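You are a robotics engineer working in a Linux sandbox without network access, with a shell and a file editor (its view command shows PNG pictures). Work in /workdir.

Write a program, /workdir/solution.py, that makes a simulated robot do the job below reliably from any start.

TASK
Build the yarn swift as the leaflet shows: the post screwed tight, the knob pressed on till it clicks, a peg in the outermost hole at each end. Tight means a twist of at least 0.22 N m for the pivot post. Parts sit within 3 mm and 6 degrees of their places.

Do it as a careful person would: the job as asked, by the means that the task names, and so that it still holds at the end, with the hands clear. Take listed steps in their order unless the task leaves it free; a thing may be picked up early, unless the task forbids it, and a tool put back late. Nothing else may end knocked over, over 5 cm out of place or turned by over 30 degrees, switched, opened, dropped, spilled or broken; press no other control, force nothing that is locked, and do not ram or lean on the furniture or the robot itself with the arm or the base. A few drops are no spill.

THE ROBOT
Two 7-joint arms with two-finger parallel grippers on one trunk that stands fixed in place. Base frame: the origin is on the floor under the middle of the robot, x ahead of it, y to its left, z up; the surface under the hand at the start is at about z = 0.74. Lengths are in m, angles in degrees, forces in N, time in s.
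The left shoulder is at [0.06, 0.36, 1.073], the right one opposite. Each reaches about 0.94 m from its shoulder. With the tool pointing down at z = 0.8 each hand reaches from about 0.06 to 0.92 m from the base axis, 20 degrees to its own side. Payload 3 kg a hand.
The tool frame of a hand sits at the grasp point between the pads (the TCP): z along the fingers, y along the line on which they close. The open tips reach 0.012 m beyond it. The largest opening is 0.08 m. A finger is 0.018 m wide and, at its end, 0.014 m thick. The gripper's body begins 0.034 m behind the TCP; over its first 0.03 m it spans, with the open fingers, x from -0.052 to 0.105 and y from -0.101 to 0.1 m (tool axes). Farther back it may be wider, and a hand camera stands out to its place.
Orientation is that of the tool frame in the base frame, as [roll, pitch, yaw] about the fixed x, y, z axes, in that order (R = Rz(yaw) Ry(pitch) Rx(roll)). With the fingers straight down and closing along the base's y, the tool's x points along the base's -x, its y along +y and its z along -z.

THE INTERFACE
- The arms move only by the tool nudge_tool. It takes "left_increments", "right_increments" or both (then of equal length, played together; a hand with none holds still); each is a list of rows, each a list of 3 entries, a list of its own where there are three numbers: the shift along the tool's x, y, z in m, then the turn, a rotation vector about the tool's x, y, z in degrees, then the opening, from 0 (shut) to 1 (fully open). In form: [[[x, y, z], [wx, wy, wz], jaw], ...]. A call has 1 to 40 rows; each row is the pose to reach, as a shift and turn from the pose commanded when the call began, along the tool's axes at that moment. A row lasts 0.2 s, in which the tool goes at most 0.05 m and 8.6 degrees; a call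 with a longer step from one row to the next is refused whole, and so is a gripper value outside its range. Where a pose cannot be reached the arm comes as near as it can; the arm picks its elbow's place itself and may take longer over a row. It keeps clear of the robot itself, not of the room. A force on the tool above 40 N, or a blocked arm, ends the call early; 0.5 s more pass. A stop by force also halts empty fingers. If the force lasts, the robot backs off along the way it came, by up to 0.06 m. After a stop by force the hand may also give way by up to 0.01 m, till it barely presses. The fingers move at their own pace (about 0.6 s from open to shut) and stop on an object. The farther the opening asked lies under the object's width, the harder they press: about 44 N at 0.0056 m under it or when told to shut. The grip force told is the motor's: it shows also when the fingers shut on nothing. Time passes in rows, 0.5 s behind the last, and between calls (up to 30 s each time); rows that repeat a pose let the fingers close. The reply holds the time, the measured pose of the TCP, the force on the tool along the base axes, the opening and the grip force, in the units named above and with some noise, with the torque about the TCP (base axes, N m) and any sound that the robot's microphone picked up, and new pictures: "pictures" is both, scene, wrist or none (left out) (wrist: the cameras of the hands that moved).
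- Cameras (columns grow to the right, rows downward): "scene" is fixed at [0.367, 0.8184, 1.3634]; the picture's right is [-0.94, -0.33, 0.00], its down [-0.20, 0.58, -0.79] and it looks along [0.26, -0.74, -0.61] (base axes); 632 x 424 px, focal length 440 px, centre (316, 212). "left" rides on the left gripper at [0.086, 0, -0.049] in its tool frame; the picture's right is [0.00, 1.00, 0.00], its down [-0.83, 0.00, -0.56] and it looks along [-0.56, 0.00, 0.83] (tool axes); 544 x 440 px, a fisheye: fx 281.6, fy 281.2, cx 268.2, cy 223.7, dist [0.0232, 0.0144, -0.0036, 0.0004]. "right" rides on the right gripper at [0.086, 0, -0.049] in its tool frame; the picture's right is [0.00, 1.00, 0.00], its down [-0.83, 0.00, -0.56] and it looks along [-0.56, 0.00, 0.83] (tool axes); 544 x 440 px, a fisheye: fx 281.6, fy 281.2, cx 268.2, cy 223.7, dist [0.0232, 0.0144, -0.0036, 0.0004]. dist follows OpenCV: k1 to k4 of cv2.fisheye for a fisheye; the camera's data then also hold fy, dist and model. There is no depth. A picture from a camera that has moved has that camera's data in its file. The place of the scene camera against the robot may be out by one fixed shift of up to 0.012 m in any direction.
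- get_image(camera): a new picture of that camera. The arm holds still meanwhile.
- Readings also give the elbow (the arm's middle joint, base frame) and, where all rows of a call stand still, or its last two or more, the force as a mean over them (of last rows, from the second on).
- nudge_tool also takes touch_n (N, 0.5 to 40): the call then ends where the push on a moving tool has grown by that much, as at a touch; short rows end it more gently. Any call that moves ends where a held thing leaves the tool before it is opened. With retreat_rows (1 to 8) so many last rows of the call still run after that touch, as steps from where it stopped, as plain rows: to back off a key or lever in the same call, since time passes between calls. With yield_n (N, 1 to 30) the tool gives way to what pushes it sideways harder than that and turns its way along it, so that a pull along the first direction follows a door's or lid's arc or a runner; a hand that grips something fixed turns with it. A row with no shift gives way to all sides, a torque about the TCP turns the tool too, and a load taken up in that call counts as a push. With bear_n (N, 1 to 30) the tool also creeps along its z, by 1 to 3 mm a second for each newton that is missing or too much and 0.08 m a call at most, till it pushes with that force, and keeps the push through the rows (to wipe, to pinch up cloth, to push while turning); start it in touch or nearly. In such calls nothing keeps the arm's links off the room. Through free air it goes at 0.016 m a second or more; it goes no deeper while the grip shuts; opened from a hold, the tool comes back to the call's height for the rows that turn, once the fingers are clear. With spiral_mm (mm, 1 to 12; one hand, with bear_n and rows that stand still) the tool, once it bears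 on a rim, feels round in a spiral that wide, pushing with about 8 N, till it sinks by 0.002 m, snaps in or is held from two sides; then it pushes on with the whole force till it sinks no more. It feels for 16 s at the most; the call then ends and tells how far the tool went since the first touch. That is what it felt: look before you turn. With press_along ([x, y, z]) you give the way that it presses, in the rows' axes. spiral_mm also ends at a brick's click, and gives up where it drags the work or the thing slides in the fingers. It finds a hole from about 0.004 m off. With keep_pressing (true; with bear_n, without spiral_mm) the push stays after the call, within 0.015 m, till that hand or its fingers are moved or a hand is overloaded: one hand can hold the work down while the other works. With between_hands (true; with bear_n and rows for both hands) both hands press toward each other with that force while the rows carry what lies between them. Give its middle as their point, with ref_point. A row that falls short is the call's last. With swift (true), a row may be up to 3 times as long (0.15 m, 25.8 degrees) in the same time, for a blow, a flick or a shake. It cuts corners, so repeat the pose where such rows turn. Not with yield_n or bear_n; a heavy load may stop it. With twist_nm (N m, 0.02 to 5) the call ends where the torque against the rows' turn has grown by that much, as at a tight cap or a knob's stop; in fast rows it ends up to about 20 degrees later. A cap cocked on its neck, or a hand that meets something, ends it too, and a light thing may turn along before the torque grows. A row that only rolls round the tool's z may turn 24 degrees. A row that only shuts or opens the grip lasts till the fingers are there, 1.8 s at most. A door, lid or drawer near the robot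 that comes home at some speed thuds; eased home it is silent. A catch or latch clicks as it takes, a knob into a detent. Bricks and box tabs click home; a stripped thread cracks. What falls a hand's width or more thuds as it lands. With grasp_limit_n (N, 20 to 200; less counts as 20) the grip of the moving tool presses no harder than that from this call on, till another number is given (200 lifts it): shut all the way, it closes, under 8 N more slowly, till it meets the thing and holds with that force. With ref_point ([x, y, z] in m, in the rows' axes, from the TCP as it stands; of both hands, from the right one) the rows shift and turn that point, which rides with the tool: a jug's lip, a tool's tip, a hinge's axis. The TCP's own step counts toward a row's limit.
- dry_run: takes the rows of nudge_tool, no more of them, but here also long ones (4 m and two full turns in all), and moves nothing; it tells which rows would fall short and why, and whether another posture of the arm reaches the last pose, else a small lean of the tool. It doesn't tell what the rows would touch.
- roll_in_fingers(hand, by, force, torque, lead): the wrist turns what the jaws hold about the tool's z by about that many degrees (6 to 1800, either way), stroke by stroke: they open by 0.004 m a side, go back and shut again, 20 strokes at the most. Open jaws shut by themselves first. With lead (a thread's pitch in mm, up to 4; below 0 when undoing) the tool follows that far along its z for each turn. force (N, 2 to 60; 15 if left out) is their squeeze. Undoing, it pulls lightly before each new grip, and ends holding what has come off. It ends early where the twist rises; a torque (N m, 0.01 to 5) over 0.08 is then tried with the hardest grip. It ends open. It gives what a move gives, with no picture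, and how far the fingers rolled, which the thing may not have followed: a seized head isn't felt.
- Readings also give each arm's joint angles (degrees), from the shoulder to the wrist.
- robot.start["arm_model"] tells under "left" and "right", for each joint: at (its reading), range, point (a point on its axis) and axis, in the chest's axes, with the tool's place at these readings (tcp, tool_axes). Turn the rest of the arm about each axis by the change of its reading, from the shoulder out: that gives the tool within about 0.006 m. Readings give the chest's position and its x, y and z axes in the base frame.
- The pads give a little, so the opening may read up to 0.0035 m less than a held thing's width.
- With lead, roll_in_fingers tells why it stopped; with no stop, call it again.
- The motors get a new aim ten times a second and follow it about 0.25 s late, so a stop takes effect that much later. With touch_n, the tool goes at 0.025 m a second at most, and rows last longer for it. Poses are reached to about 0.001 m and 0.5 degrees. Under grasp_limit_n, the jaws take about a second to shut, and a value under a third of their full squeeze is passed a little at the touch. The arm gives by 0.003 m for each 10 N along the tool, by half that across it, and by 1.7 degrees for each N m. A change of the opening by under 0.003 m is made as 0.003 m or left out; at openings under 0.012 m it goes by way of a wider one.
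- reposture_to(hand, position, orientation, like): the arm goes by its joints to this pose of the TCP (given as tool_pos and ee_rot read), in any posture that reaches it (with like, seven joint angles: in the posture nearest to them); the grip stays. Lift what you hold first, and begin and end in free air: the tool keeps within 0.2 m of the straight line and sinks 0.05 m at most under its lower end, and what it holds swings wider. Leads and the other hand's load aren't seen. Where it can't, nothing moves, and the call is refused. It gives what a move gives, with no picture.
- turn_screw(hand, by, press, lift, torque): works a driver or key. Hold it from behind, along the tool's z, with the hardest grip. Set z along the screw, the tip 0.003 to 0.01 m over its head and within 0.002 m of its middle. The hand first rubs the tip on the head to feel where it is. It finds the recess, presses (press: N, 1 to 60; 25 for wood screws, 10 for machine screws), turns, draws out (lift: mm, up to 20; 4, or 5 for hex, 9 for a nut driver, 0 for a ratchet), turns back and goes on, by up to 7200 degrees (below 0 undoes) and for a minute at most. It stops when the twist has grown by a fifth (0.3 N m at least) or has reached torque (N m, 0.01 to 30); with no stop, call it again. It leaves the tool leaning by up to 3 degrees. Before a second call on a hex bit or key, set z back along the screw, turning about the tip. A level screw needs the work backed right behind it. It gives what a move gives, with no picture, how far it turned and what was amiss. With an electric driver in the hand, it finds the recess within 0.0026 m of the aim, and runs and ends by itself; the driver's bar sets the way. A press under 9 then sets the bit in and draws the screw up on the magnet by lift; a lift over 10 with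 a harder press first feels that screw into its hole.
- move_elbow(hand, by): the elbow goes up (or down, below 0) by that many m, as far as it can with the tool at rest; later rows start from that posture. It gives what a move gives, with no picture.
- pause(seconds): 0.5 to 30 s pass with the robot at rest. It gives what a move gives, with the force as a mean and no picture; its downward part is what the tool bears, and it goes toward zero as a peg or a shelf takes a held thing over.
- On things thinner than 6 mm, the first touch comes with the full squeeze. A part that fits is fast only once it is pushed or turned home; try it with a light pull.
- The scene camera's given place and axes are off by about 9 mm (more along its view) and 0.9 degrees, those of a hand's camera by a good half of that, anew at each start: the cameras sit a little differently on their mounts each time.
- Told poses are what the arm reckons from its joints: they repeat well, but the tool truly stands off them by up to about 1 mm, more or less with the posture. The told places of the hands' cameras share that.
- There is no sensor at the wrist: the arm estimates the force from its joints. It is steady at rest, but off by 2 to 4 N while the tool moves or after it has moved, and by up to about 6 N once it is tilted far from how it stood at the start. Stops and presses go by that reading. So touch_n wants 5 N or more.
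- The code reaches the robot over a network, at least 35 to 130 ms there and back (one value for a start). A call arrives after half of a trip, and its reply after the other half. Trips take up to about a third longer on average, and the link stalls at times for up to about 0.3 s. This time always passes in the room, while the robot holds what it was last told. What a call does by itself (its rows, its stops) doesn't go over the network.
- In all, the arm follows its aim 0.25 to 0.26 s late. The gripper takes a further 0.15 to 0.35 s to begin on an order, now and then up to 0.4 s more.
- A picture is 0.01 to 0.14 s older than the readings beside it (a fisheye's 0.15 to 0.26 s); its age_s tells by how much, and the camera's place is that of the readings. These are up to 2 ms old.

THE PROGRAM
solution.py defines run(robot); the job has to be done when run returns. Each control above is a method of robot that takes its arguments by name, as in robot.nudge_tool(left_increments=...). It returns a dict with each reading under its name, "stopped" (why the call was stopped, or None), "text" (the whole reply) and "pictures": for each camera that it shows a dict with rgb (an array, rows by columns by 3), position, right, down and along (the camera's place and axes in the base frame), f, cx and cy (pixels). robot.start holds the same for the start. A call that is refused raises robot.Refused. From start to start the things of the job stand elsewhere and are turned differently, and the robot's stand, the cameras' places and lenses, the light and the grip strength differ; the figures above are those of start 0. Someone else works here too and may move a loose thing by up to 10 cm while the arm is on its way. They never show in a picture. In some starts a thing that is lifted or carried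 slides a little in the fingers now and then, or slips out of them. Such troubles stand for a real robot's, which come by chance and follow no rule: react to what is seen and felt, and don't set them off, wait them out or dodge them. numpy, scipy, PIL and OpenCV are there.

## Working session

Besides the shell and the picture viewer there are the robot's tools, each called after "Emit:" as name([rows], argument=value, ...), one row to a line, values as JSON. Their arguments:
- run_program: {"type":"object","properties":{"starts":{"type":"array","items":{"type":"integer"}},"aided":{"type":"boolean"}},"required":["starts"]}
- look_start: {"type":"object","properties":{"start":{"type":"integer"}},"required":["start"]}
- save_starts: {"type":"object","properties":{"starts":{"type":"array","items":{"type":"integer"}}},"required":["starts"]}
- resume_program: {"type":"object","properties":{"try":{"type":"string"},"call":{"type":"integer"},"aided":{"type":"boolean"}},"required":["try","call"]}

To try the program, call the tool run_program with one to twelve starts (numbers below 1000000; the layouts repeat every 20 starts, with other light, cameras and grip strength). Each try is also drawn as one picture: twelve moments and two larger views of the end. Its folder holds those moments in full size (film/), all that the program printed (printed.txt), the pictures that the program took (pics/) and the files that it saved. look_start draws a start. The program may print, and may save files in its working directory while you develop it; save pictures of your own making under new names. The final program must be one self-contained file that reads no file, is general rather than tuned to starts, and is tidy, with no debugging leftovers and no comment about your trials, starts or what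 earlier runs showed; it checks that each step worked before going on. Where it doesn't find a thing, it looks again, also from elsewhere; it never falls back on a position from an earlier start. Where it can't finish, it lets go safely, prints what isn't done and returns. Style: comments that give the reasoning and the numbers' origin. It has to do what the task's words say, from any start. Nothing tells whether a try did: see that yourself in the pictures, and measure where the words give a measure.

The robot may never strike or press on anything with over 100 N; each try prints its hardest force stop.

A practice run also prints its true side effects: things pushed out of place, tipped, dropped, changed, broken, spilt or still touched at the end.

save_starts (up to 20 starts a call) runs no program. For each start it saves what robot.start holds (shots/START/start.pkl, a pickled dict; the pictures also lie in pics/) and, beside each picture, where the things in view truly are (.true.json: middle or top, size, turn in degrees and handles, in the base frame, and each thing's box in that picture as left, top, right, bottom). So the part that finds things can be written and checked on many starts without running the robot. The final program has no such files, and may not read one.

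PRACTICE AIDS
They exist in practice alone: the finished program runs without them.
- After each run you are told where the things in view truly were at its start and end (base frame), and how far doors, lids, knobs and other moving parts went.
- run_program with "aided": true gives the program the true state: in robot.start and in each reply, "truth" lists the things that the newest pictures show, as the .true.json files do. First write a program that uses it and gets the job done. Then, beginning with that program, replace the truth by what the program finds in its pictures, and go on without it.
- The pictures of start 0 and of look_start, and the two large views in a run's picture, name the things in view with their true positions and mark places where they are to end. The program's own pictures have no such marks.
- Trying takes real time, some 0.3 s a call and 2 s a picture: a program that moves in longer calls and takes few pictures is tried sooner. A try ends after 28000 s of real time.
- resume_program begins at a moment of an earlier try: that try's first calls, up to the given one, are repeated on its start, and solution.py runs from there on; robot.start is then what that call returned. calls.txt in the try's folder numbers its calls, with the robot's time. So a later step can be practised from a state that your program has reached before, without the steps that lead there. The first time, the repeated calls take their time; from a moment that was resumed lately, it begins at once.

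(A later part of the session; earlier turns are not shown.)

Emit:
run_program(starts=[120,121,122,123,124,125,126,127,128,129])

```text
start 120: the program ran to its end; ended at 902 s after 421 calls; force stops 0; side effects: none; picture: runs/034_start120/film.png
truly, at the start (base frame, m): studded foot bar middle [0.704, 0.068, 0.758], turned -109.0 degrees; cross foot middle [0.64, 0.278, 0.76], turned -25.0 degrees; bearing collar middle [0.507, -0.187, 0.751], turned -97.0 degrees; notched arm middle [0.726, 0.469, 0.762], turned -8.0 degrees; notched arm middle [0.717, 0.402, 0.762], turned -8.0 degrees; yarn peg middle [0.657, -0.199, 0.803], turned -97.0 degrees; yarn peg middle [0.651, -0.243, 0.803], turned -97.0 degrees; yarn peg middle [0.645, -0.288, 0.803], turned -97.0 degrees; yarn peg middle [0.639, -0.333, 0.803], turned -97.0 degrees; pivot post middle [0.556, -0.314, 0.792], turned -97.0 degrees; axle knob middle [0.499, -0.246, 0.76], turned -97.0 degrees; blue peg tray middle [0.569, -0.255, 0.751], turned -97.0 degrees; blue arm tray middle [0.716, 0.398, 0.746], turned -98.0 degrees
truly, at the end (base frame, m): studded foot bar middle [0.644, 0.052, 0.758], turned -111.0 degrees; cross foot middle [0.644, 0.052, 0.752], turned -21.0 degrees; notched arm middle [0.644, 0.052, 0.834], turned 70.0 degrees; notched arm middle [0.644, 0.052, 0.834], turned -20.0 degrees; yarn peg middle [0.491, 0.108, 0.883], turned -105.0 degrees; yarn peg middle [0.588, -0.101, 0.883], turned -103.0 degrees; yarn peg middle [0.797, -0.004, 0.883], turned -104.0 degrees; yarn peg middle [0.7, 0.205, 0.883], turned -129.0 degrees; pivot post middle [0.644, 0.052, 0.81], turned -102.0 degrees; axle knob middle [0.644, 0.052, 0.86], turned -92.0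 degrees; blue arm tray middle [0.716, 0.398, 0.746], turned -98.0 degrees
crossing the foot bars: the cross foot is not where it was
The swift is built.

start 121: the program ran to its end; ended at 815 s after 409 calls; force stops 0; side effects: none; picture: runs/034_start121/film.png
truly, at the start (base frame, m): studded foot bar middle [0.606, -0.039, 0.758], turned -125.0 degrees; cross foot middle [0.577, 0.173, 0.751], turned -19.0 degrees; bearing collar middle [0.434, -0.272, 0.751], turned -103.0 degrees; notched arm middle [0.754, 0.429, 0.749], turned -13.0 degrees; notched arm middle [0.678, 0.31, 0.762], turned -13.0 degrees; yarn peg middle [0.582, -0.298, 0.803], turned -103.0 degrees; yarn peg middle [0.572, -0.341, 0.803], turned -103.0 degrees; yarn peg middle [0.562, -0.385, 0.803], turned -103.0 degrees; yarn peg middle [0.552, -0.429, 0.803], turned -103.0 degrees; pivot post middle [0.471, -0.403, 0.792], turned -103.0 degrees; axle knob middle [0.421, -0.33, 0.76], turned -103.0 degrees; blue peg tray middle [0.489, -0.346, 0.751], turned -103.0 degrees; blue arm tray middle [0.677, 0.306, 0.746], turned -103.0 degrees
truly, at the end (base frame, m): studded foot bar middle [0.604, -0.039, 0.758], turned -127.0 degrees; cross foot middle [0.604, -0.039, 0.752], turned -37.0 degrees; bearing collar middle [0.604, -0.039, 0.819], turned -107.0 degrees; notched arm middle [0.604, -0.039, 0.834], turned 53.0 degrees; notched arm middle [0.604, -0.039, 0.834], turned -37.0 degrees; yarn peg middle [0.474, 0.06, 0.883], turned -105.0 degrees; yarn peg middle [0.734, -0.137, 0.883], turned -97.0 degrees; yarn peg middle [0.505, -0.169, 0.883], turned -110.0 degrees; yarn peg middle [0.702, 0.091, 0.883], turned -97.0 degrees; pivot post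 middle [0.604, -0.039, 0.81], turned -123.0 degrees; axle knob middle [0.604, -0.039, 0.86], turned -109.0 degrees; blue peg tray middle [0.489, -0.345, 0.751], turned -103.0 degrees
The swift is built.

start 122: the program ran to its end; ended at 799 s after 394 calls; force stops 0; side effects: none; picture: runs/034_start122/film.png
truly, at the start (base frame, m): studded foot bar middle [0.583, 0.006, 0.758], turned -111.0 degrees; cross foot middle [0.458, 0.194, 0.759], turned -93.0 degrees; bearing collar middle [0.414, -0.24, 0.751], turned -74.0 degrees; notched arm middle [0.592, 0.493, 0.749], turned -6.0 degrees; notched arm middle [0.562, 0.337, 0.762], turned -6.0 degrees; yarn peg middle [0.556, -0.191, 0.803], turned -74.0 degrees; yarn peg middle [0.569, -0.234, 0.803], turned -74.0 degrees; yarn peg middle [0.581, -0.277, 0.803], turned -74.0 degrees; yarn peg middle [0.594, -0.321, 0.803], turned -74.0 degrees; pivot post middle [0.51, -0.337, 0.792], turned -74.0 degrees; axle knob middle [0.431, -0.298, 0.76], turned -74.0 degrees; blue peg tray middle [0.498, -0.278, 0.751], turned -74.0 degrees; blue arm tray middle [0.562, 0.333, 0.746], turned -96.0 degrees; yarn swift leaflet middle [0.919, 0.003, 0.873], turned -90.0 degrees
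truly, at the end (base frame, m): studded foot bar middle [0.566, 0.022, 0.758], turned -113.0 degrees; cross foot middle [0.567, 0.022, 0.752], turned -23.0 degrees; bearing collar middle [0.566, 0.022, 0.819], turned -80.0 degrees; notched arm middle [0.566, 0.021, 0.834], turned 66.0 degrees; notched arm middle [0.566, 0.022, 0.834], turned -24.0 degrees; yarn peg middle [0.632, 0.171, 0.883], turned -76.0 degrees; yarn peg middle [0.715, -0.044, 0.883], turned -81.0 degrees; yarn peg middle [0.417, 0.087, 0.883], turned -70.0 degrees; yarn peg middle [0.501, -0.128, 0.883], turned -79.0 degrees; pivot post middle [0.566, 0.022, 0.81], turned -93.0 degrees; axle knob middle [0.566, 0.022, 0.86], turned -82.0 degrees; blue arm tray middle [0.562, 0.333, 0.746], turned -96.0 degrees
The swift is built.

start 123: the program ran to its end; ended at 825 s after 417 calls; force stops 0; side effects: none; picture: runs/034_start123/film.png
truly, at the start (base frame, m): studded foot bar middle [0.526, -0.093, 0.758], turned -87.0 degrees; cross foot middle [0.688, 0.007, 0.759], turned 99.0 degrees; bearing collar middle [0.384, -0.412, 0.751], turned -83.0 degrees; notched arm middle [0.613, 0.271, 0.762], turned -15.0 degrees; notched arm middle [0.599, 0.173, 0.762], turned -9.0 degrees; yarn peg middle [0.532, -0.386, 0.803], turned -83.0 degrees; yarn peg middle [0.537, -0.431, 0.803], turned -83.0 degrees; yarn peg middle [0.543, -0.475, 0.803], turned -83.0 degrees; yarn peg middle [0.549, -0.52, 0.803], turned -83.0 degrees; pivot post middle [0.463, -0.523, 0.792], turned -83.0 degrees; axle knob middle [0.391, -0.472, 0.76], turned -83.0 degrees; blue peg tray middle [0.461, -0.463, 0.751], turned -83.0 degrees; blue arm tray middle [0.598, 0.169, 0.746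], turned -99.0 degrees
truly, at the end (base frame, m): studded foot bar middle [0.525, -0.099, 0.758], turned -87.0 degrees; cross foot middle [0.525, -0.099, 0.752], turned -177.0 degrees; bearing collar middle [0.525, -0.099, 0.819], turned -78.0 degrees; notched arm middle [0.525, -0.099, 0.834], turned -87.0 degrees; notched arm middle [0.525, -0.099, 0.834], turned 3.0 degrees; yarn peg middle [0.515, 0.063, 0.883], turned -88.0 degrees; yarn peg middle [0.688, -0.091, 0.883], turned -77.0 degrees; yarn peg middle [0.534, -0.262, 0.883], turned -84.0 degrees; yarn peg middle [0.362, -0.108, 0.883], turned -90.0 degrees; pivot post middle [0.525, -0.099, 0.81], turned -85.0 degrees; axle knob middle [0.525, -0.099, 0.86], turned -82.0 degrees; blue peg tray middle [0.461, -0.463, 0.751], turned -83.0 degrees
putting on the upper arm: the left hand did not get to its place (stopped in row 4 (left hand): the held thing left the tool; the commanded pose is now the measured one)
The swift is built.

start 124: the program ran to its end; ended at 824 s after 392 calls; force stops 0; side effects: none; picture: runs/034_start124/film.png
truly, at the start (base frame, m): studded foot bar middle [0.681, 0.049, 0.758], turned -86.0 degrees; cross foot middle [0.624, 0.317, 0.764], turned 15.0 degrees; bearing collar middle [0.606, -0.2, 0.751], turned -79.0 degrees; notched arm middle [0.566, 0.577, 0.758], turned -148.0 degrees; notched arm middle [0.622, 0.436, 0.762], turned 6.0 degrees; yarn peg middle [0.752, -0.164, 0.803], turned -79.0 degrees; yarn peg middle [0.761, -0.208, 0.803], turned -79.0 degrees; yarn peg middle [0.769, -0.252, 0.803], turned -79.0 degrees; yarn peg middle [0.778, -0.296, 0.803], turned -79.0 degrees; pivot post middle [0.693, -0.305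, 0.792], turned -79.0 degrees; axle knob middle [0.618, -0.259, 0.76], turned -79.0 degrees; blue peg tray middle [0.687, -0.245, 0.751], turned -79.0 degrees; blue arm tray middle [0.623, 0.432, 0.746], turned -84.0 degrees
truly, at the end (base frame, m): studded foot bar middle [0.651, 0.034, 0.758], turned -88.0 degrees; cross foot middle [0.651, 0.034, 0.752], turned 2.0 degrees; bearing collar middle [0.651, 0.034, 0.819], turned -83.0 degrees; notched arm middle [0.651, 0.034, 0.834], turned 92.0 degrees; notched arm middle [0.65, 0.034, 0.834], turned 2.0 degrees; yarn peg middle [0.658, -0.129, 0.883], turned -80.0 degrees; yarn peg middle [0.488, 0.027, 0.883], turned -76.0 degrees; yarn peg middle [0.644, 0.197, 0.883], turned -72.0 degrees; yarn peg middle [0.813, 0.041, 0.883], turned -103.0 degrees; pivot post middle [0.651, 0.034, 0.81], turned -83.0 degrees; axle knob middle [0.651, 0.034, 0.86], turned -83.0 degrees; blue arm tray middle [0.623, 0.432, 0.746], turned -84.0 degrees
The swift is built.

start 125: the program ran to its end; ended at 822 s after 399 calls; force stops 0; side effects: none; picture: runs/034_start125/film.png
truly, at the start (base frame, m): studded foot bar middle [0.568, -0.068, 0.758], turned -110.0 degrees; cross foot middle [0.527, 0.163, 0.751], turned -20.0 degrees; bearing collar middle [0.429, -0.306, 0.751], turned -105.0 degrees; notched arm middle [0.709, 0.375, 0.762], turned -17.0 degrees; notched arm middle [0.689, 0.31, 0.762], turned -17.0 degrees; yarn peg middle [0.576, -0.338, 0.803], turned -105.0 degrees; yarn peg middle [0.564, -0.382, 0.803], turned -105.0 degrees; yarn peg middle [0.552, -0.425, 0.803], turned -105.0 degrees; yarn peg middle [0.541, -0.469, 0.803], turned -105.0 degrees; pivot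 post middle [0.46, -0.439, 0.792], turned -105.0 degrees; axle knob middle [0.413, -0.364, 0.76], turned -105.0 degrees; blue peg tray middle [0.481, -0.383, 0.751], turned -105.0 degrees
truly, at the end (base frame, m): studded foot bar middle [0.567, -0.068, 0.758], turned -112.0 degrees; cross foot middle [0.567, -0.068, 0.752], turned -22.0 degrees; bearing collar middle [0.566, -0.068, 0.819], turned -101.0 degrees; notched arm middle [0.566, -0.068, 0.834], turned -112.0 degrees; notched arm middle [0.567, -0.068, 0.834], turned -22.0 degrees; yarn peg middle [0.506, -0.22, 0.883], turned -97.0 degrees; yarn peg middle [0.627, 0.083, 0.883], turned -108.0 degrees; yarn peg middle [0.718, -0.129, 0.883], turned -112.0 degrees; yarn peg middle [0.415, -0.008, 0.883], turned -106.0 degrees; pivot post middle [0.567, -0.068, 0.81], turned -120.0 degrees; axle knob middle [0.567, -0.068, 0.86], turned -109.0 degrees; blue peg tray middle [0.48, -0.383, 0.751], turned -105.0 degrees
crossing the foot bars: the cross foot is not where it was
The swift is built.

start 126: the program ran to its end; ended at 847 s after 406 calls; force stops 0; side effects: none; picture: runs/034_start126/film.png
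truly, at the start (base frame, m): studded foot bar middle [0.52, 0.018, 0.758], turned -94.0 degrees; cross foot middle [0.36, 0.021, 0.751], turned 68.0 degrees; bearing collar middle [0.383, -0.312, 0.751], turned -85.0 degrees; notched arm middle [0.492, 0.383, 0.762], turned 7.0 degrees; notched arm middle [0.5, 0.316, 0.762], turned 7.0 degrees; yarn peg middle [0.531, -0.291, 0.803], turned -85.0 degrees; yarn peg middle [0.535, -0.336, 0.803], turned -85.0 degrees; yarn peg middle [0.539, -0.381, 0.803], turned -85.0 degrees; yarn peg middle [0.543, -0.426, 0.803], turned -85.0 degrees; pivot post middle [0.458, -0.426, 0.792], turned -85.0 degrees; axle knob middle [0.388, -0.372, 0.76], turned -85.0 degrees; blue peg tray middle [0.458, -0.366, 0.751], turned -85.0 degrees; blue arm tray middle [0.5, 0.312, 0.746], turned -83.0 degrees
truly, at the end (base frame, m): studded foot bar middle [0.517, 0.019, 0.758], turned -95.0 degrees; cross foot middle [0.516, 0.019, 0.752], turned -5.0 degrees; notched arm middle [0.517, 0.019, 0.834], turned -96.0 degrees; notched arm middle [0.517, 0.02, 0.834], turned -6.0 degrees; yarn peg middle [0.679, 0.004, 0.883], turned -82.0 degrees; yarn peg middle [0.533, 0.182, 0.883], turned -89.0 degrees; yarn peg middle [0.501, -0.143, 0.883], turned -80.0 degrees; yarn peg middle [0.354, 0.036, 0.883], turned -81.0 degrees; pivot post middle [0.517, 0.019, 0.81], turned -99.0 degrees; axle knob middle [0.517, 0.019, 0.86], turned -86.0 degrees; blue peg tray middle [0.457, -0.366, 0.751], turned -85.0 degrees; blue arm tray middle [0.5, 0.312, 0.746], turned -83.0 degrees
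putting on the knob: the knob is not where it was
The swift is built.

start 127: the program ran to its end; ended at 845 s after 398 calls; force stops 0; side effects: none; picture: runs/034_start127/film.png
truly, at the start (base frame, m): studded foot bar middle [0.606, 0.12, 0.758], turned -97.0 degrees; cross foot middle [0.649, 0.328, 0.758], turned 7.0 degrees; bearing collar middle [0.477, -0.149, 0.751], turned -100.0 degrees; notched arm middle [0.533, 0.622, 0.757], turned -15.0 degrees; notched arm middle [0.567, 0.465, 0.762], turned 3.0 degrees; yarn peg middle [0.627, -0.166, 0.803], turned -100.0 degrees; yarn peg middle [0.619, -0.211, 0.803], turned -100.0 degrees; yarn peg middle [0.612, -0.255, 0.803], turned -100.0 degrees; yarn peg middle [0.604, -0.299, 0.803], turned -100.0 degrees; pivot post middle [0.522, -0.278, 0.792], turned -100.0 degrees; axle knob middle [0.467, -0.208, 0.76], turned -100.0 degrees; blue peg tray middle [0.537, -0.22, 0.751], turned -100.0 degrees; blue arm tray middle [0.567, 0.461, 0.746], turned -87.0 degrees; yarn swift leaflet middle [0.932, 0.138, 0.873], turned -96.0 degrees
truly, at the end (base frame, m): studded foot bar middle [0.605, 0.107, 0.758], turned -99.0 degrees; cross foot middle [0.604, 0.107, 0.752], turned -9.0 degrees; notched arm middle [0.605, 0.107, 0.834], turned -99.0 degrees; notched arm middle [0.604, 0.107, 0.834], turned -10.0 degrees; yarn peg middle [0.631, 0.268, 0.883], turned -101.0 degrees; yarn peg middle [0.578, -0.054, 0.883], turned -97.0 degrees; yarn peg middle [0.444, 0.134, 0.883], turned -101.0 degrees; yarn peg middle [0.765, 0.08, 0.883], turned -130.0 degrees; pivot post middle [0.605, 0.107, 0.81], turned -111.0 degrees; axle knob middle [0.605, 0.107, 0.86], turned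 -95.0 degrees; blue arm tray middle [0.567, 0.461, 0.746], turned -87.0 degrees
The swift is built.

start 128: the program ran to its end; ended at 781 s after 375 calls; force stops 0; side effects: none; picture: runs/034_start128/film.png
truly, at the start (base frame, m): studded foot bar middle [0.586, 0.071, 0.758], turned -102.0 degrees; cross foot middle [0.502, 0.177, 0.751], turned -75.0 degrees; bearing collar middle [0.44, -0.188, 0.751], turned -104.0 degrees; notched arm middle [0.681, 0.511, 0.762], turned 151.0 degrees; notched arm middle [0.63, 0.404, 0.762], turned -10.0 degrees; yarn peg middle [0.588, -0.217, 0.803], turned -104.0 degrees; yarn peg middle [0.577, -0.261, 0.803], turned -104.0 degrees; yarn peg middle [0.566, -0.304, 0.803], turned -104.0 degrees; yarn peg middle [0.555, -0.348, 0.803], turned -104.0 degrees; pivot post middle [0.474, -0.32, 0.792], turned -104.0 degrees; axle knob middle [0.426, -0.246, 0.76], turned -104.0 degrees; blue peg tray middle [0.494, -0.263, 0.751], turned -104.0 degrees; yarn swift leaflet middle [0.907, -0.024, 0.873], turned -102.0 degrees; blue arm tray middle [0.629, 0.4, 0.746], turned -100.0 degrees
truly, at the end (base frame, m): studded foot bar middle [0.584, 0.071, 0.758], turned -104.0 degrees; cross foot middle [0.584, 0.071, 0.752], turned -13.0 degrees; notched arm middle [0.584, 0.071, 0.834], turned 76.0 degrees; notched arm middle [0.584, 0.071, 0.834], turned -14.0 degrees; yarn peg middle [0.546, -0.087, 0.883], turned -110.0 degrees; yarn peg middle [0.742, 0.032, 0.883], turned -99.0 degrees; yarn peg middle [0.425, 0.11, 0.883], turned -110.0 degrees; yarn peg middle [0.622, 0.23, 0.883], turned -78.0 degrees; pivot post middle [0.584, 0.071, 0.81], turned -109.0 degrees; axle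 knob middle [0.584, 0.071, 0.86], turned -101.0 degrees; blue arm tray middle [0.63, 0.4, 0.746], turned -100.0 degrees
The swift is built.

start 129: the program ran to its end; ended at 815 s after 397 calls; force stops 0; side effects: none; picture: runs/034_start129/film.png
truly, at the start (base frame, m): studded foot bar middle [0.479, 0.105, 0.758], turned -101.0 degrees; cross foot middle [0.458, 0.303, 0.764], turned -159.0 degrees; bearing collar middle [0.419, -0.184, 0.751], turned -75.0 degrees; notched arm middle [0.431, 0.525, 0.749], turned -164.0 degrees; notched arm middle [0.449, 0.396, 0.762], turned 15.0 degrees; yarn peg middle [0.562, -0.139, 0.803], turned -75.0 degrees; yarn peg middle [0.573, -0.182, 0.803], turned -75.0 degrees; yarn peg middle [0.585, -0.226, 0.803], turned -75.0 degrees; yarn peg middle [0.596, -0.269, 0.803], turned -75.0 degrees; pivot post middle [0.512, -0.284, 0.792], turned -75.0 degrees; axle knob middle [0.434, -0.242, 0.76], turned -75.0 degrees; blue peg tray middle [0.502, -0.224, 0.751], turned -75.0 degrees; yarn swift leaflet middle [0.832, 0.134, 0.873], turned -79.0 degrees; blue arm tray middle [0.45, 0.392, 0.746], turned -75.0 degrees
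truly, at the end (base frame, m): studded foot bar middle [0.479, 0.107, 0.758], turned -105.0 degrees; cross foot middle [0.479, 0.107, 0.752], turned 165.0 degrees; notched arm middle [0.479, 0.107, 0.834], turned -105.0 degrees; notched arm middle [0.479, 0.106, 0.834], turned -15.0 degrees; yarn peg middle [0.521, 0.264, 0.883], turned -82.0 degrees; yarn peg middle [0.321, 0.148, 0.883], turned -78.0 degrees; yarn peg middle [0.636, 0.065, 0.883], turned -71.0 degrees; yarn peg middle [0.438, -0.051, 0.883], turned -68.0 degrees; pivot post middle [0.479, 0.107, 0.81], turned -84.0 degrees; axle knob middle [0.479, 0.107, 0.86], turned -74.0 degrees; blue arm tray middle [0.45, 0.392, 0.746], turned -75.0 degrees
The swift is built.
```

View /workdir/runs/034_start123/film.png

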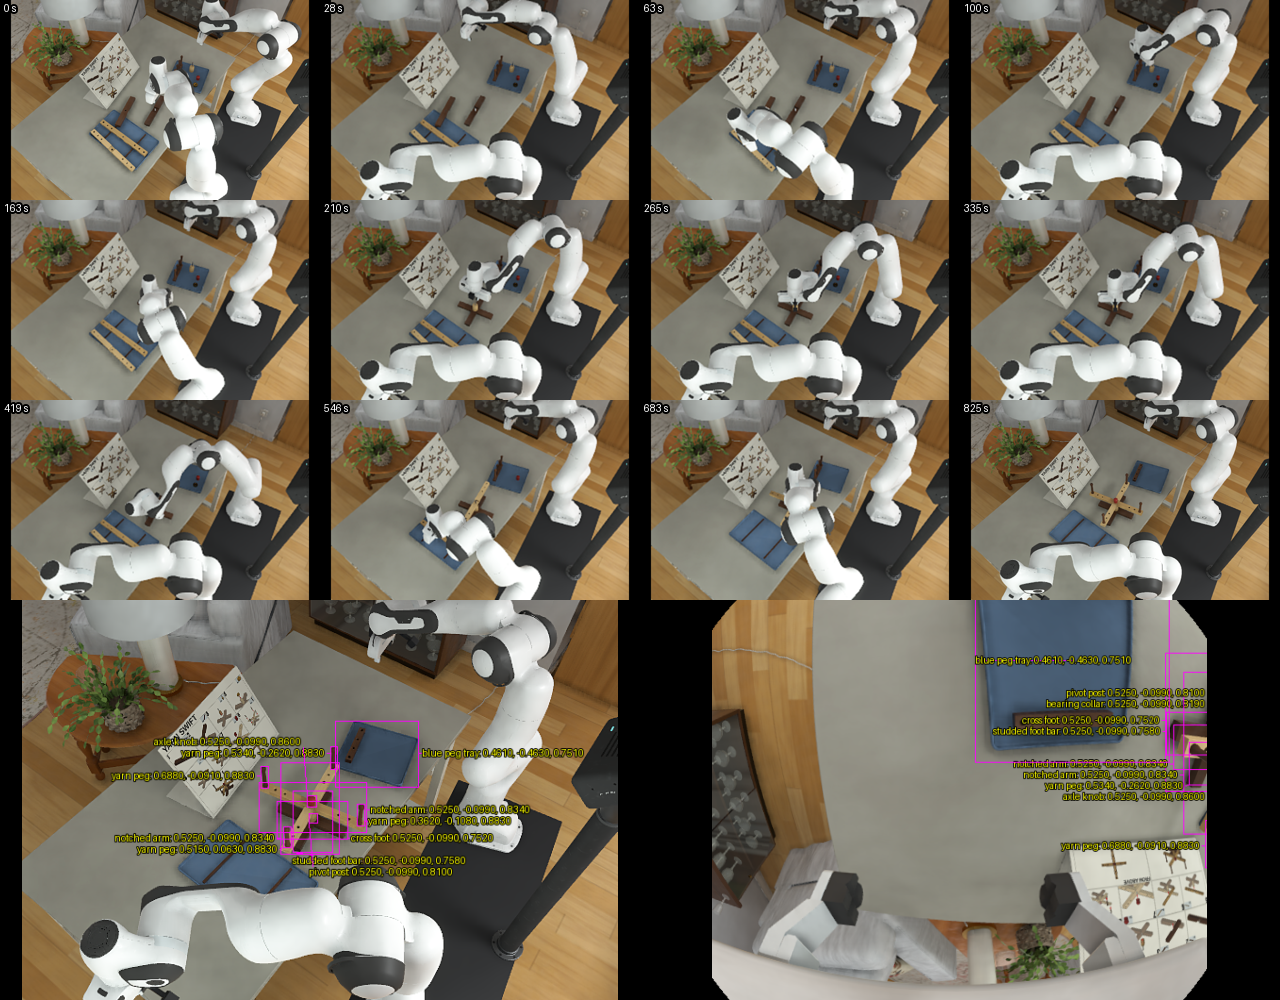

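View /workdir/runs/034_start120/film.png

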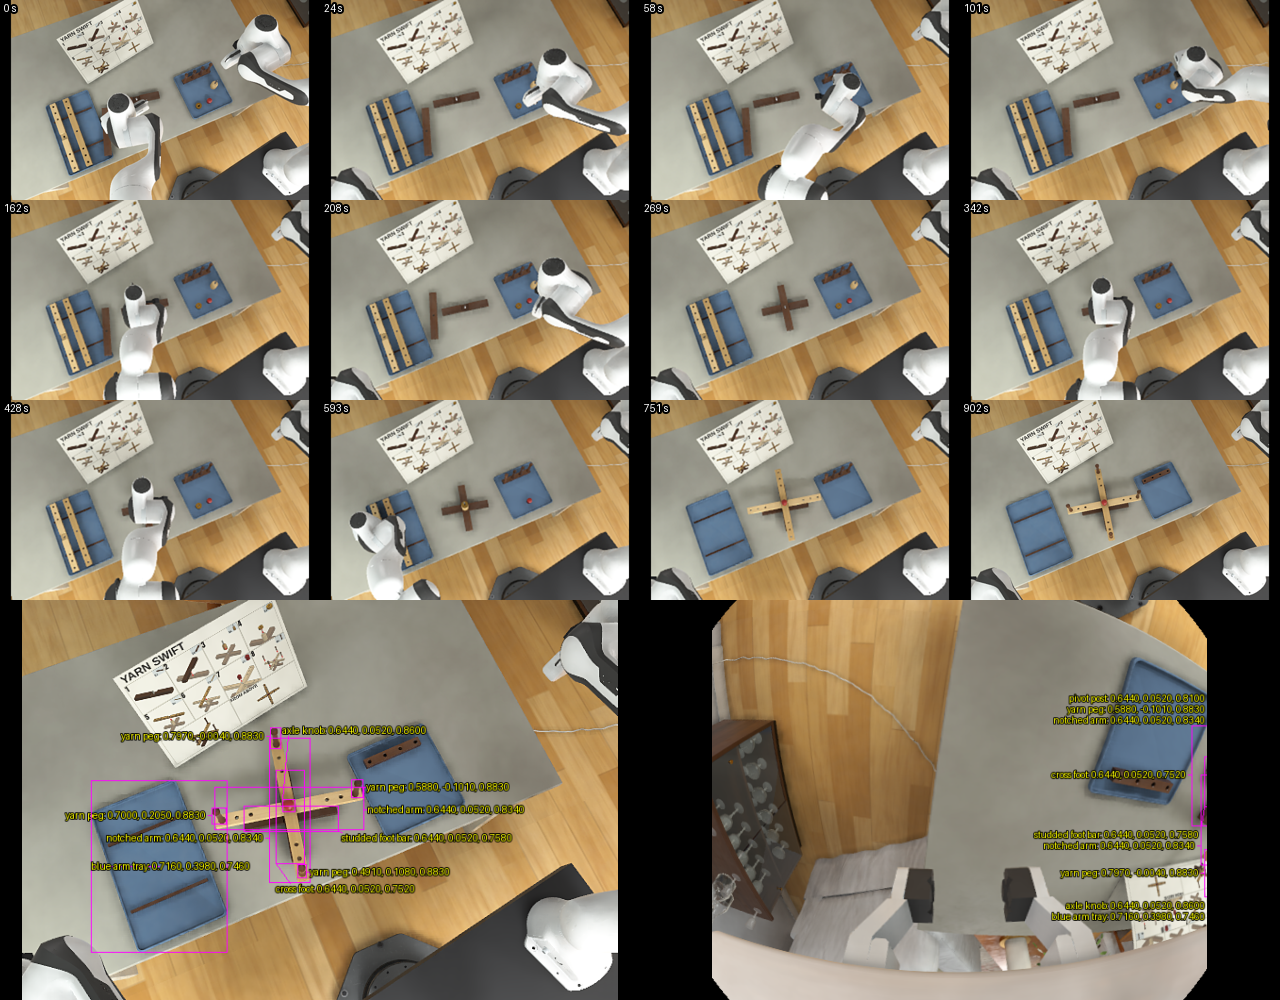

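```bash
cd /workdir
ls runs/034_start123 runs/034_start123/film | head -40; head -c 1500 runs/034_start123/calls.txt
```

```text
runs/034_start123:
calls.txt
film
film.png
pics
printed.txt
solution.py

runs/034_start123/film:
00_0s.png
01_28s.png
02_63s.png
03_100s.png
04_163s.png
05_210s.png
06_265s.png
07_335s.png
08_419s.png
09_546s.png
10_683s.png
11_825s.png
1 2.0 s nudge_tool
2 4.8 s nudge_tool
3 4.8 s get_image
4 7.5 s nudge_tool
5 7.5 s get_image
6 10.3 s nudge_tool
7 10.4 s get_image
8 13.0 s nudge_tool
9 13.0 s get_image
10 14.8 s nudge_tool
11 16.4 s reposture_to
12 18.0 s nudge_tool
13 22.1 s nudge_tool
14 22.2 s get_image
15 24.8 s nudge_tool
16 24.9 s get_image
17 27.8 s nudge_tool
18 27.8 s get_image
19 30.2 s nudge_tool
20 30.3 s get_image
21 44.7 s nudge_tool
22 50.2 s nudge_tool
23 50.2 s get_image
24 53.9 s nudge_tool
25 54.0 s get_image
26 57.6 s nudge_tool
27 57.7 s get_image
28 63.4 s nudge_tool
29 63.5 s get_image
30 67.2 s nudge_tool
31 67.2 s get_image
32 70.9 s nudge_tool
33 70.9 s get_image
34 75.2 s nudge_tool
35 79.6 s nudge_tool
36 79.6 s get_image
37 83.3 s nudge_tool
38 83.4 s get_image
39 87.0 s nudge_tool
40 87.1 s get_image
41 92.6 s nudge_tool
42 92.7 s get_image
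43 96.1 s nudge_tool
44 96.2 s get_image
45 99.8 s nudge_tool
46 99.9 s get_image
47 133.7 s nudge_tool
48 138.5 s nudge_tool
49 138.5 s get_image
50 143.0 s nudge_tool
51 143.1 s get_image
52 148.0 s nudge_tool
53 148.1 s get_image
54 149.1 s nudge_tool
55 153.3 s nudge_tool
56 155.1 s nudge_tool
57 157.1 s nudge_tool
58 160.9 s nudge_tool
59 160.9 s get_image
60 163.4 s nudge_tool
61 164.4 s nudge_tool
62 165.3 s nudge_tool
63 166.4 s nudge_tool
64 167.4 s nudge_tool
65 168.4 s nudge_tool
66 169.3 s nudge_tool
67 170.3 s nudge_tool
68 171.1 s nudge_tool
69 172.4 s nudge_tool
70 174.4 s nudge_tool
71 174.5 s get_image
72 180.9 s nudge_tool
```

Emit:
run_program(starts=[130,131,132,133,134,135,136,137,138,139])

```text
start 130: the program ran to its end; ended at 816 s after 389 calls; force stops 0; side effects: none; picture: runs/035_start130/film.png
truly, at the start (base frame, m): studded foot bar middle [0.734, 0.08, 0.758], turned -106.0 degrees; cross foot middle [0.68, 0.186, 0.758], turned -101.0 degrees; bearing collar middle [0.559, -0.191, 0.751], turned -117.0 degrees; notched arm middle [0.857, 0.333, 0.762], turned -10.0 degrees; notched arm middle [0.819, 0.398, 0.762], turned -7.0 degrees; yarn peg middle [0.696, -0.252, 0.803], turned -117.0 degrees; yarn peg middle [0.676, -0.292, 0.803], turned -117.0 degrees; yarn peg middle [0.656, -0.332, 0.803], turned -117.0 degrees; yarn peg middle [0.636, -0.372, 0.803], turned -117.0 degrees; pivot post middle [0.563, -0.327, 0.792], turned -117.0 degrees; axle knob middle [0.532, -0.244, 0.76], turned -117.0 degrees; blue peg tray middle [0.595, -0.276, 0.751], turned -117.0 degrees
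truly, at the end (base frame, m): studded foot bar middle [0.67, -0.011, 0.758], turned -146.0 degrees; cross foot middle [0.67, -0.011, 0.752], turned 124.0 degrees; bearing collar middle [0.671, -0.011, 0.819], turned -116.0 degrees; notched arm middle [0.67, -0.011, 0.834], turned 34.0 degrees; notched arm middle [0.67, -0.011, 0.834], turned -56.0 degrees; yarn peg middle [0.761, -0.146, 0.883], turned -117.0 degrees; yarn peg middle [0.579, 0.125, 0.883], turned -120.0 degrees; yarn peg middle [0.535, -0.103, 0.883], turned -122.0 degrees; yarn peg middle [0.805, 0.08, 0.883], turned -158.0 degrees; pivot post middle [0.67, -0.011, 0.81], turned -134.0 degrees; axle knob middle [0.67, -0.011, 0.86], turned -114.0 degrees
The swift is built.

start 131: the program ran to its end; ended at 780 s after 376 calls; force stops 0; side effects: none; picture: runs/035_start131/film.png
truly, at the start (base frame, m): studded foot bar middle [0.645, 0.054, 0.758], turned -121.0 degrees; cross foot middle [0.779, 0.078, 0.751], turned 66.0 degrees; bearing collar middle [0.496, -0.172, 0.751], turned -131.0 degrees; notched arm middle [0.761, 0.499, 0.749], turned -9.0 degrees; notched arm middle [0.695, 0.357, 0.762], turned -14.0 degrees; yarn peg middle [0.614, -0.264, 0.803], turned -131.0 degrees; yarn peg middle [0.585, -0.298, 0.803], turned -131.0 degrees; yarn peg middle [0.555, -0.332, 0.803], turned -131.0 degrees; yarn peg middle [0.526, -0.366, 0.803], turned -131.0 degrees; pivot post middle [0.467, -0.305, 0.792], turned -131.0 degrees; axle knob middle [0.457, -0.217, 0.76], turned -131.0 degrees; blue peg tray middle [0.51, -0.263, 0.751], turned -131.0 degrees; blue arm tray middle [0.694, 0.353, 0.746], turned -104.0 degrees
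truly, at the end (base frame, m): studded foot bar middle [0.644, 0.054, 0.758], turned -123.0 degrees; cross foot middle [0.644, 0.053, 0.752], turned -33.0 degrees; bearing collar middle [0.644, 0.054, 0.819], turned -134.0 degrees; notched arm middle [0.644, 0.053, 0.834], turned 57.0 degrees; notched arm middle [0.644, 0.053, 0.834], turned -33.0 degrees; yarn peg middle [0.732, 0.19, 0.883], turned -136.0 degrees; yarn peg middle [0.507, 0.142, 0.883], turned -122.0 degrees; yarn peg middle [0.556, -0.084, 0.883], turned -129.0 degrees; yarn peg middle [0.781, -0.035, 0.883], turned -128.0 degrees; pivot post middle [0.644, 0.054, 0.81], turned -143.0 degrees; axle knob middle [0.644, 0.054, 0.86], turned -133.0 degrees; blue arm tray middle [0.694, 0.353, 0.746], turned -104.0 degrees
The swift is built.

start 132: the program ran to its end; ended at 785 s after 379 calls; force stops 0; side effects: none; picture: runs/035_start132/film.png
truly, at the start (base frame, m): studded foot bar middle [0.552, 0.051, 0.758], turned -74.0 degrees; cross foot middle [0.666, 0.145, 0.751], turned -85.0 degrees; bearing collar middle [0.452, -0.244, 0.751], turned -62.0 degrees; notched arm middle [0.6, 0.555, 0.757], turned -20.0 degrees; notched arm middle [0.576, 0.406, 0.762], turned 0.0 degrees; yarn peg middle [0.581, -0.167, 0.803], turned -62.0 degrees; yarn peg middle [0.602, -0.206, 0.803], turned -62.0 degrees; yarn peg middle [0.623, -0.246, 0.803], turned -62.0 degrees; yarn peg middle [0.644, -0.286, 0.803], turned -62.0 degrees; pivot post middle [0.566, -0.319, 0.792], turned -62.0 degrees; axle knob middle [0.48, -0.297, 0.76], turned -62.0 degrees; blue arm tray middle [0.576, 0.402, 0.746], turned -90.0 degrees; blue peg tray middle [0.542, -0.264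, 0.751], turned -62.0 degrees; yarn swift leaflet middle [0.918, 0.1, 0.873], turned -90.0 degrees
truly, at the end (base frame, m): studded foot bar middle [0.551, 0.053, 0.758], turned -74.0 degrees; cross foot middle [0.551, 0.054, 0.752], turned -165.0 degrees; bearing collar middle [0.551, 0.053, 0.819], turned -58.0 degrees; notched arm middle [0.552, 0.053, 0.834], turned -75.0 degrees; notched arm middle [0.551, 0.054, 0.834], turned 15.0 degrees; yarn peg middle [0.709, 0.097, 0.883], turned -64.0 degrees; yarn peg middle [0.595, -0.104, 0.883], turned -61.0 degrees; yarn peg middle [0.394, 0.01, 0.883], turned -67.0 degrees; yarn peg middle [0.508, 0.21, 0.883], turned -51.0 degrees; pivot post middle [0.551, 0.053, 0.81], turned -67.0 degrees; axle knob middle [0.551, 0.053, 0.86], turned -58.0 degrees; blue arm tray middle [0.576, 0.402, 0.746], turned -90.0 degrees
The swift is built.

start 133: the program ran to its end; ended at 844 s after 400 calls; force stops 0; side effects: none; picture: runs/035_start133/film.png
truly, at the start (base frame, m): studded foot bar middle [0.479, 0.032, 0.758], turned -88.0 degrees; cross foot middle [0.363, 0.001, 0.751], turned 69.0 degrees; bearing collar middle [0.381, -0.324, 0.751], turned -68.0 degrees; notched arm middle [0.391, 0.486, 0.759], turned 151.0 degrees; notched arm middle [0.457, 0.351, 0.762], turned 2.0 degrees; yarn peg middle [0.516, -0.26, 0.803], turned -68.0 degrees; yarn peg middle [0.534, -0.302, 0.803], turned -68.0 degrees; yarn peg middle [0.551, -0.344, 0.803], turned -68.0 degrees; yarn peg middle [0.568, -0.385, 0.803], turned -68.0 degrees; pivot post middle [0.486, -0.411, 0.792], turned -68.0 degrees; axle knob middle [0.403, -0.38, 0.76], turned -68.0 degrees; yarn swift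 leaflet middle [0.825, 0.055, 0.873], turned -90.0 degrees; blue peg tray middle [0.468, -0.353, 0.751], turned -68.0 degrees
truly, at the end (base frame, m): studded foot bar middle [0.472, 0.036, 0.758], turned -90.0 degrees; cross foot middle [0.472, 0.036, 0.752], turned 0.0 degrees; notched arm middle [0.472, 0.036, 0.834], turned 91.0 degrees; notched arm middle [0.472, 0.036, 0.834], turned 1.0 degrees; yarn peg middle [0.309, 0.035, 0.883], turned -75.0 degrees; yarn peg middle [0.474, -0.127, 0.883], turned -70.0 degrees; yarn peg middle [0.635, 0.038, 0.883], turned -71.0 degrees; yarn peg middle [0.47, 0.199, 0.883], turned -75.0 degrees; pivot post middle [0.472, 0.036, 0.81], turned -76.0 degrees; axle knob middle [0.472, 0.036, 0.86], turned -71.0 degrees; blue peg tray middle [0.468, -0.353, 0.751], turned -68.0 degrees; blue arm tray middle [0.457, 0.347, 0.746], turned -88.0 degrees
The swift is built.

start 134: the program ran to its end; ended at 763 s after 372 calls; force stops 0; side effects: none; picture: runs/035_start134/film.png
truly, at the start (base frame, m): studded foot bar middle [0.613, 0.071, 0.758], turned -100.0 degrees; cross foot middle [0.611, 0.324, 0.762], turned 144.0 degrees; bearing collar middle [0.473, -0.174, 0.751], turned -98.0 degrees; notched arm middle [0.736, 0.468, 0.762], turned -22.0 degrees; notched arm middle [0.711, 0.405, 0.762], turned -22.0 degrees; yarn peg middle [0.623, -0.186, 0.803], turned -98.0 degrees; yarn peg middle [0.617, -0.231, 0.803], turned -98.0 degrees; yarn peg middle [0.611, -0.276, 0.803], turned -98.0 degrees; yarn peg middle [0.605, -0.32, 0.803], turned -98.0 degrees; pivot post middle [0.522, -0.301, 0.792], turned -98.0 degrees; axle knob middle [0.465, -0.233, 0.76], turned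 -98.0 degrees; blue peg tray middle [0.535, -0.243, 0.751], turned -98.0 degrees
truly, at the end (base frame, m): studded foot bar middle [0.612, 0.069, 0.758], turned -101.0 degrees; cross foot middle [0.612, 0.069, 0.752], turned 169.0 degrees; notched arm middle [0.612, 0.069, 0.834], turned -101.0 degrees; notched arm middle [0.612, 0.069, 0.834], turned -11.0 degrees; yarn peg middle [0.643, 0.229, 0.883], turned -90.0 degrees; yarn peg middle [0.452, 0.1, 0.883], turned -101.0 degrees; yarn peg middle [0.58, -0.091, 0.883], turned -103.0 degrees; yarn peg middle [0.772, 0.037, 0.883], turned -101.0 degrees; pivot post middle [0.612, 0.069, 0.81], turned -100.0 degrees; axle knob middle [0.612, 0.069, 0.86], turned -96.0 degrees; blue arm tray middle [0.709, 0.401, 0.746], turned -112.0 degrees
The swift is built.

start 135: the program ran to its end; ended at 766 s after 375 calls; force stops 0; side effects: none; picture: runs/035_start135/film.png
truly, at the start (base frame, m): studded foot bar middle [0.55, 0.009, 0.758], turned -83.0 degrees; cross foot middle [0.518, 0.231, 0.761], turned -21.0 degrees; bearing collar middle [0.344, -0.296, 0.751], turned -74.0 degrees; notched arm middle [0.619, 0.413, 0.762], turned -6.0 degrees; notched arm middle [0.612, 0.345, 0.762], turned -6.0 degrees; yarn peg middle [0.486, -0.248, 0.803], turned -74.0 degrees; yarn peg middle [0.498, -0.292, 0.803], turned -74.0 degrees; yarn peg middle [0.51, -0.335, 0.803], turned -74.0 degrees; yarn peg middle [0.523, -0.378, 0.803], turned -74.0 degrees; pivot post middle [0.439, -0.394, 0.792], turned -74.0 degrees; axle knob middle [0.36, -0.354, 0.76], turned -74.0 degrees; blue peg tray middle [0.427, -0.335, 0.751], turned -74.0 degrees; yarn swift leaflet middle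 [0.896, -0.053, 0.873], turned -101.0 degrees; blue arm tray middle [0.611, 0.341, 0.746], turned -96.0 degrees
truly, at the end (base frame, m): studded foot bar middle [0.549, 0.008, 0.758], turned -84.0 degrees; cross foot middle [0.549, 0.008, 0.752], turned 5.0 degrees; notched arm middle [0.549, 0.008, 0.834], turned -84.0 degrees; notched arm middle [0.549, 0.008, 0.834], turned 6.0 degrees; yarn peg middle [0.531, 0.17, 0.883], turned -69.0 degrees; yarn peg middle [0.387, -0.009, 0.883], turned -80.0 degrees; yarn peg middle [0.566, -0.154, 0.883], turned -81.0 degrees; yarn peg middle [0.711, 0.026, 0.883], turned -81.0 degrees; pivot post middle [0.549, 0.008, 0.81], turned -77.0 degrees; axle knob middle [0.549, 0.008, 0.86], turned -81.0 degrees; blue arm tray middle [0.611, 0.341, 0.746], turned -96.0 degrees; blue peg tray middle [0.427, -0.335, 0.751], turned -74.0 degrees
The swift is built.

start 136: the program ran to its end; ended at 2890 s after 859 calls; force stops 0; side effects: none; picture: runs/035_start136/film.png
truly, at the start (base frame, m): studded foot bar middle [0.564, 0.057, 0.758], turned -101.0 degrees; cross foot middle [0.7, 0.256, 0.763], turned 9.0 degrees; bearing collar middle [0.451, -0.235, 0.751], turned -80.0 degrees; notched arm middle [0.616, 0.511, 0.758], turned 164.0 degrees; notched arm middle [0.64, 0.374, 0.762], turned -8.0 degrees; yarn peg middle [0.598, -0.202, 0.803], turned -80.0 degrees; yarn peg middle [0.606, -0.246, 0.803], turned -80.0 degrees; yarn peg middle [0.614, -0.29, 0.803], turned -80.0 degrees; yarn peg middle [0.621, -0.335, 0.803], turned -80.0 degrees; pivot post middle [0.536, -0.342, 0.792], turned -80.0 degrees; axle knob middle [0.462, -0.294, 0.76], turned -80.0 degrees;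 blue peg tray middle [0.531, -0.282, 0.751], turned -80.0 degrees; blue arm tray middle [0.639, 0.37, 0.746], turned -98.0 degrees
truly, at the end (base frame, m): studded foot bar middle [0.563, 0.056, 0.758], turned -103.0 degrees; cross foot middle [0.563, 0.056, 0.752], turned -13.0 degrees; notched arm middle [0.563, 0.056, 0.834], turned 94.0 degrees; notched arm middle [0.563, 0.056, 0.834], turned 5.0 degrees; yarn peg middle [0.553, 0.219, 0.883], turned -51.0 degrees; yarn peg middle [0.726, 0.07, 0.883], turned -67.0 degrees; yarn peg middle [0.393, 0.006, 0.749], turned 63.0 degrees; yarn peg middle [0.574, -0.106, 0.883], turned -57.0 degrees; pivot post middle [0.563, 0.056, 0.81], turned -82.0 degrees; axle knob middle [0.563, 0.056, 0.86], turned -79.0 degrees; blue arm tray middle [0.639, 0.37, 0.746], turned -98.0 degrees
looking the swift over: the peg does not sit
putting in a peg: no hand can get at the peg
putting in a peg: the peg is not where it was
putting in a peg: no hand can get at the peg
putting in a peg: no hand can get at the peg
putting in a peg: the peg is not where it was
putting in a peg: no hand can get at the peg
putting in a peg: no hand can get at the peg
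putting in a peg: no hand can get at the peg
putting in a peg: no hand can get at the peg
putting in a peg: no hand can get at the peg
putting in a peg: no hand can get at the peg
putting in a peg: no hand can get at the peg
putting in a peg: no hand can get at the peg
putting in a peg: no hand can get at the peg
putting in a peg: no hand can get at the peg
putting in a peg: no hand can get at the peg
putting in a peg: no hand can get at the peg
putting in a peg: no hand can get at the peg
putting in a peg: no hand can get at the peg
Not done: putting in a peg; looking the swift over

start 137: the program ran to its end; ended at 820 s after 403 calls; force stops 0; side effects: none; picture: runs/035_start137/film.png
truly, at the start (base frame, m): studded foot bar middle [0.733, -0.009, 0.758], turned -118.0 degrees; cross foot middle [0.636, 0.162, 0.759], turned 91.0 degrees; bearing collar middle [0.49, -0.211, 0.751], turned -93.0 degrees; notched arm middle [0.821, 0.5, 0.758], turned 134.0 degrees; notched arm middle [0.785, 0.342, 0.762], turned -14.0 degrees; yarn peg middle [0.64, -0.21, 0.803], turned -93.0 degrees; yarn peg middle [0.638, -0.255, 0.803], turned -93.0 degrees; yarn peg middle [0.636, -0.3, 0.803], turned -93.0 degrees; yarn peg middle [0.634, -0.345, 0.803], turned -93.0 degrees; pivot post middle [0.549, -0.334, 0.792], turned -93.0 degrees; axle knob middle [0.487, -0.271, 0.76], turned -93.0 degrees; blue peg tray middle [0.557, -0.274, 0.751], turned -93.0 degrees; blue arm tray middle [0.784, 0.338, 0.746], turned -104.0 degrees
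truly, at the end (base frame, m): studded foot bar middle [0.67, -0.007, 0.758], turned -156.0 degrees; cross foot middle [0.67, -0.007, 0.752], turned 114.0 degrees; bearing collar middle [0.67, -0.007, 0.819], turned -96.0 degrees; notched arm middle [0.67, -0.007, 0.834], turned -157.0 degrees; notched arm middle [0.67, -0.007, 0.834], turned -67.0 degrees; yarn peg middle [0.819, 0.058, 0.883], turned -83.0 degrees; yarn peg middle [0.734, -0.157, 0.883], turned -95.0 degrees; pivot post middle [0.67, -0.007, 0.81], turned -106.0 degrees; axle knob middle [0.67, -0.007, 0.86], turned -86.0 degrees
The swift is built.

start 138: the program ran to its end; ended at 798 s after 375 calls; force stops 0; side effects: none; picture: runs/035_start138/film.png
truly, at the start (base frame, m): studded foot bar middle [0.631, 0.016, 0.758], turned -79.0 degrees; cross foot middle [0.661, 0.541, 0.756], turned 171.0 degrees; bearing collar middle [0.415, -0.213, 0.751], turned -85.0 degrees; notched arm middle [0.707, 0.471, 0.762], turned -9.0 degrees; notched arm middle [0.697, 0.404, 0.762], turned -9.0 degrees; yarn peg middle [0.564, -0.194, 0.803], turned -85.0 degrees; yarn peg middle [0.568, -0.239, 0.803], turned -85.0 degrees; yarn peg middle [0.571, -0.283, 0.803], turned -85.0 degrees; yarn peg middle [0.575, -0.328, 0.803], turned -85.0 degrees; pivot post middle [0.49, -0.328, 0.792], turned -85.0 degrees; axle knob middle [0.42, -0.273, 0.76], turned -85.0 degrees; blue peg tray middle [0.49, -0.267, 0.751], turned -85.0 degrees; blue arm tray middle [0.696, 0.4, 0.746], turned -99.0 degrees
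truly, at the end (base frame, m): studded foot bar middle [0.631, 0.015, 0.758], turned -80.0 degrees; cross foot middle [0.631, 0.015, 0.752], turned -170.0 degrees; bearing collar middle [0.631, 0.015, 0.819], turned -87.0 degrees; notched arm middle [0.631, 0.015, 0.834], turned -80.0 degrees; notched arm middle [0.631, 0.015, 0.834], turned 10.0 degrees; yarn peg middle [0.792, 0.043, 0.883], turned -87.0 degrees; yarn peg middle [0.661, -0.146, 0.883], turned -79.0 degrees; yarn peg middle [0.47, -0.013, 0.883], turned -85.0 degrees; yarn peg middle [0.602, 0.175, 0.883], turned -80.0 degrees; pivot post middle [0.631, 0.015, 0.81], turned -99.0 degrees; axle knob middle [0.631, 0.015, 0.86], turned -90.0 degrees; blue arm tray middle [0.696, 0.4, 0.746], turned -99.0 degrees
The swift is built.

start 139: the program ran to its end; ended at 805 s after 383 calls; force stops 0; side effects: none; picture: runs/035_start139/film.png
truly, at the start (base frame, m): studded foot bar middle [0.57, 0.127, 0.758], turned -61.0 degrees; cross foot middle [0.418, 0.2, 0.759], turned -68.0 degrees; bearing collar middle [0.516, -0.205, 0.751], turned -49.0 degrees; notched arm middle [0.425, 0.568, 0.749], turned 19.0 degrees; notched arm middle [0.472, 0.395, 0.762], turned 23.0 degrees; yarn peg middle [0.625, -0.102, 0.803], turned -49.0 degrees; yarn peg middle [0.654, -0.136, 0.803], turned -49.0 degrees; yarn peg middle [0.683, -0.17, 0.803], turned -49.0 degrees; yarn peg middle [0.713, -0.204, 0.803], turned -49.0 degrees; pivot post middle [0.643, -0.254, 0.792], turned -49.0 degrees; axle knob middle [0.555, -0.25, 0.76], turned -49.0 degrees; blue peg tray middle [0.608, -0.205, 0.751], turned -49.0 degrees; blue arm tray middle [0.473, 0.391, 0.746], turned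 -67.0 degrees; yarn swift leaflet middle [0.904, 0.202, 0.873], turned -79.0 degrees
truly, at the end (base frame, m): studded foot bar middle [0.568, 0.128, 0.758], turned -63.0 degrees; cross foot middle [0.568, 0.128, 0.752], turned -153.0 degrees; notched arm middle [0.569, 0.128, 0.834], turned -64.0 degrees; notched arm middle [0.569, 0.128, 0.834], turned 26.0 degrees; yarn peg middle [0.715, 0.2, 0.883], turned -44.0 degrees; yarn peg middle [0.64, -0.018, 0.883], turned -46.0 degrees; yarn peg middle [0.497, 0.274, 0.883], turned -64.0 degrees; yarn peg middle [0.422, 0.057, 0.883], turned -49.0 degrees; pivot post middle [0.568, 0.128, 0.81], turned -58.0 degrees; axle knob middle [0.568, 0.128, 0.859], turned -53.0 degrees; blue arm tray middle [0.473, 0.391, 0.746], turned -67.0 degrees
The swift is built.
```

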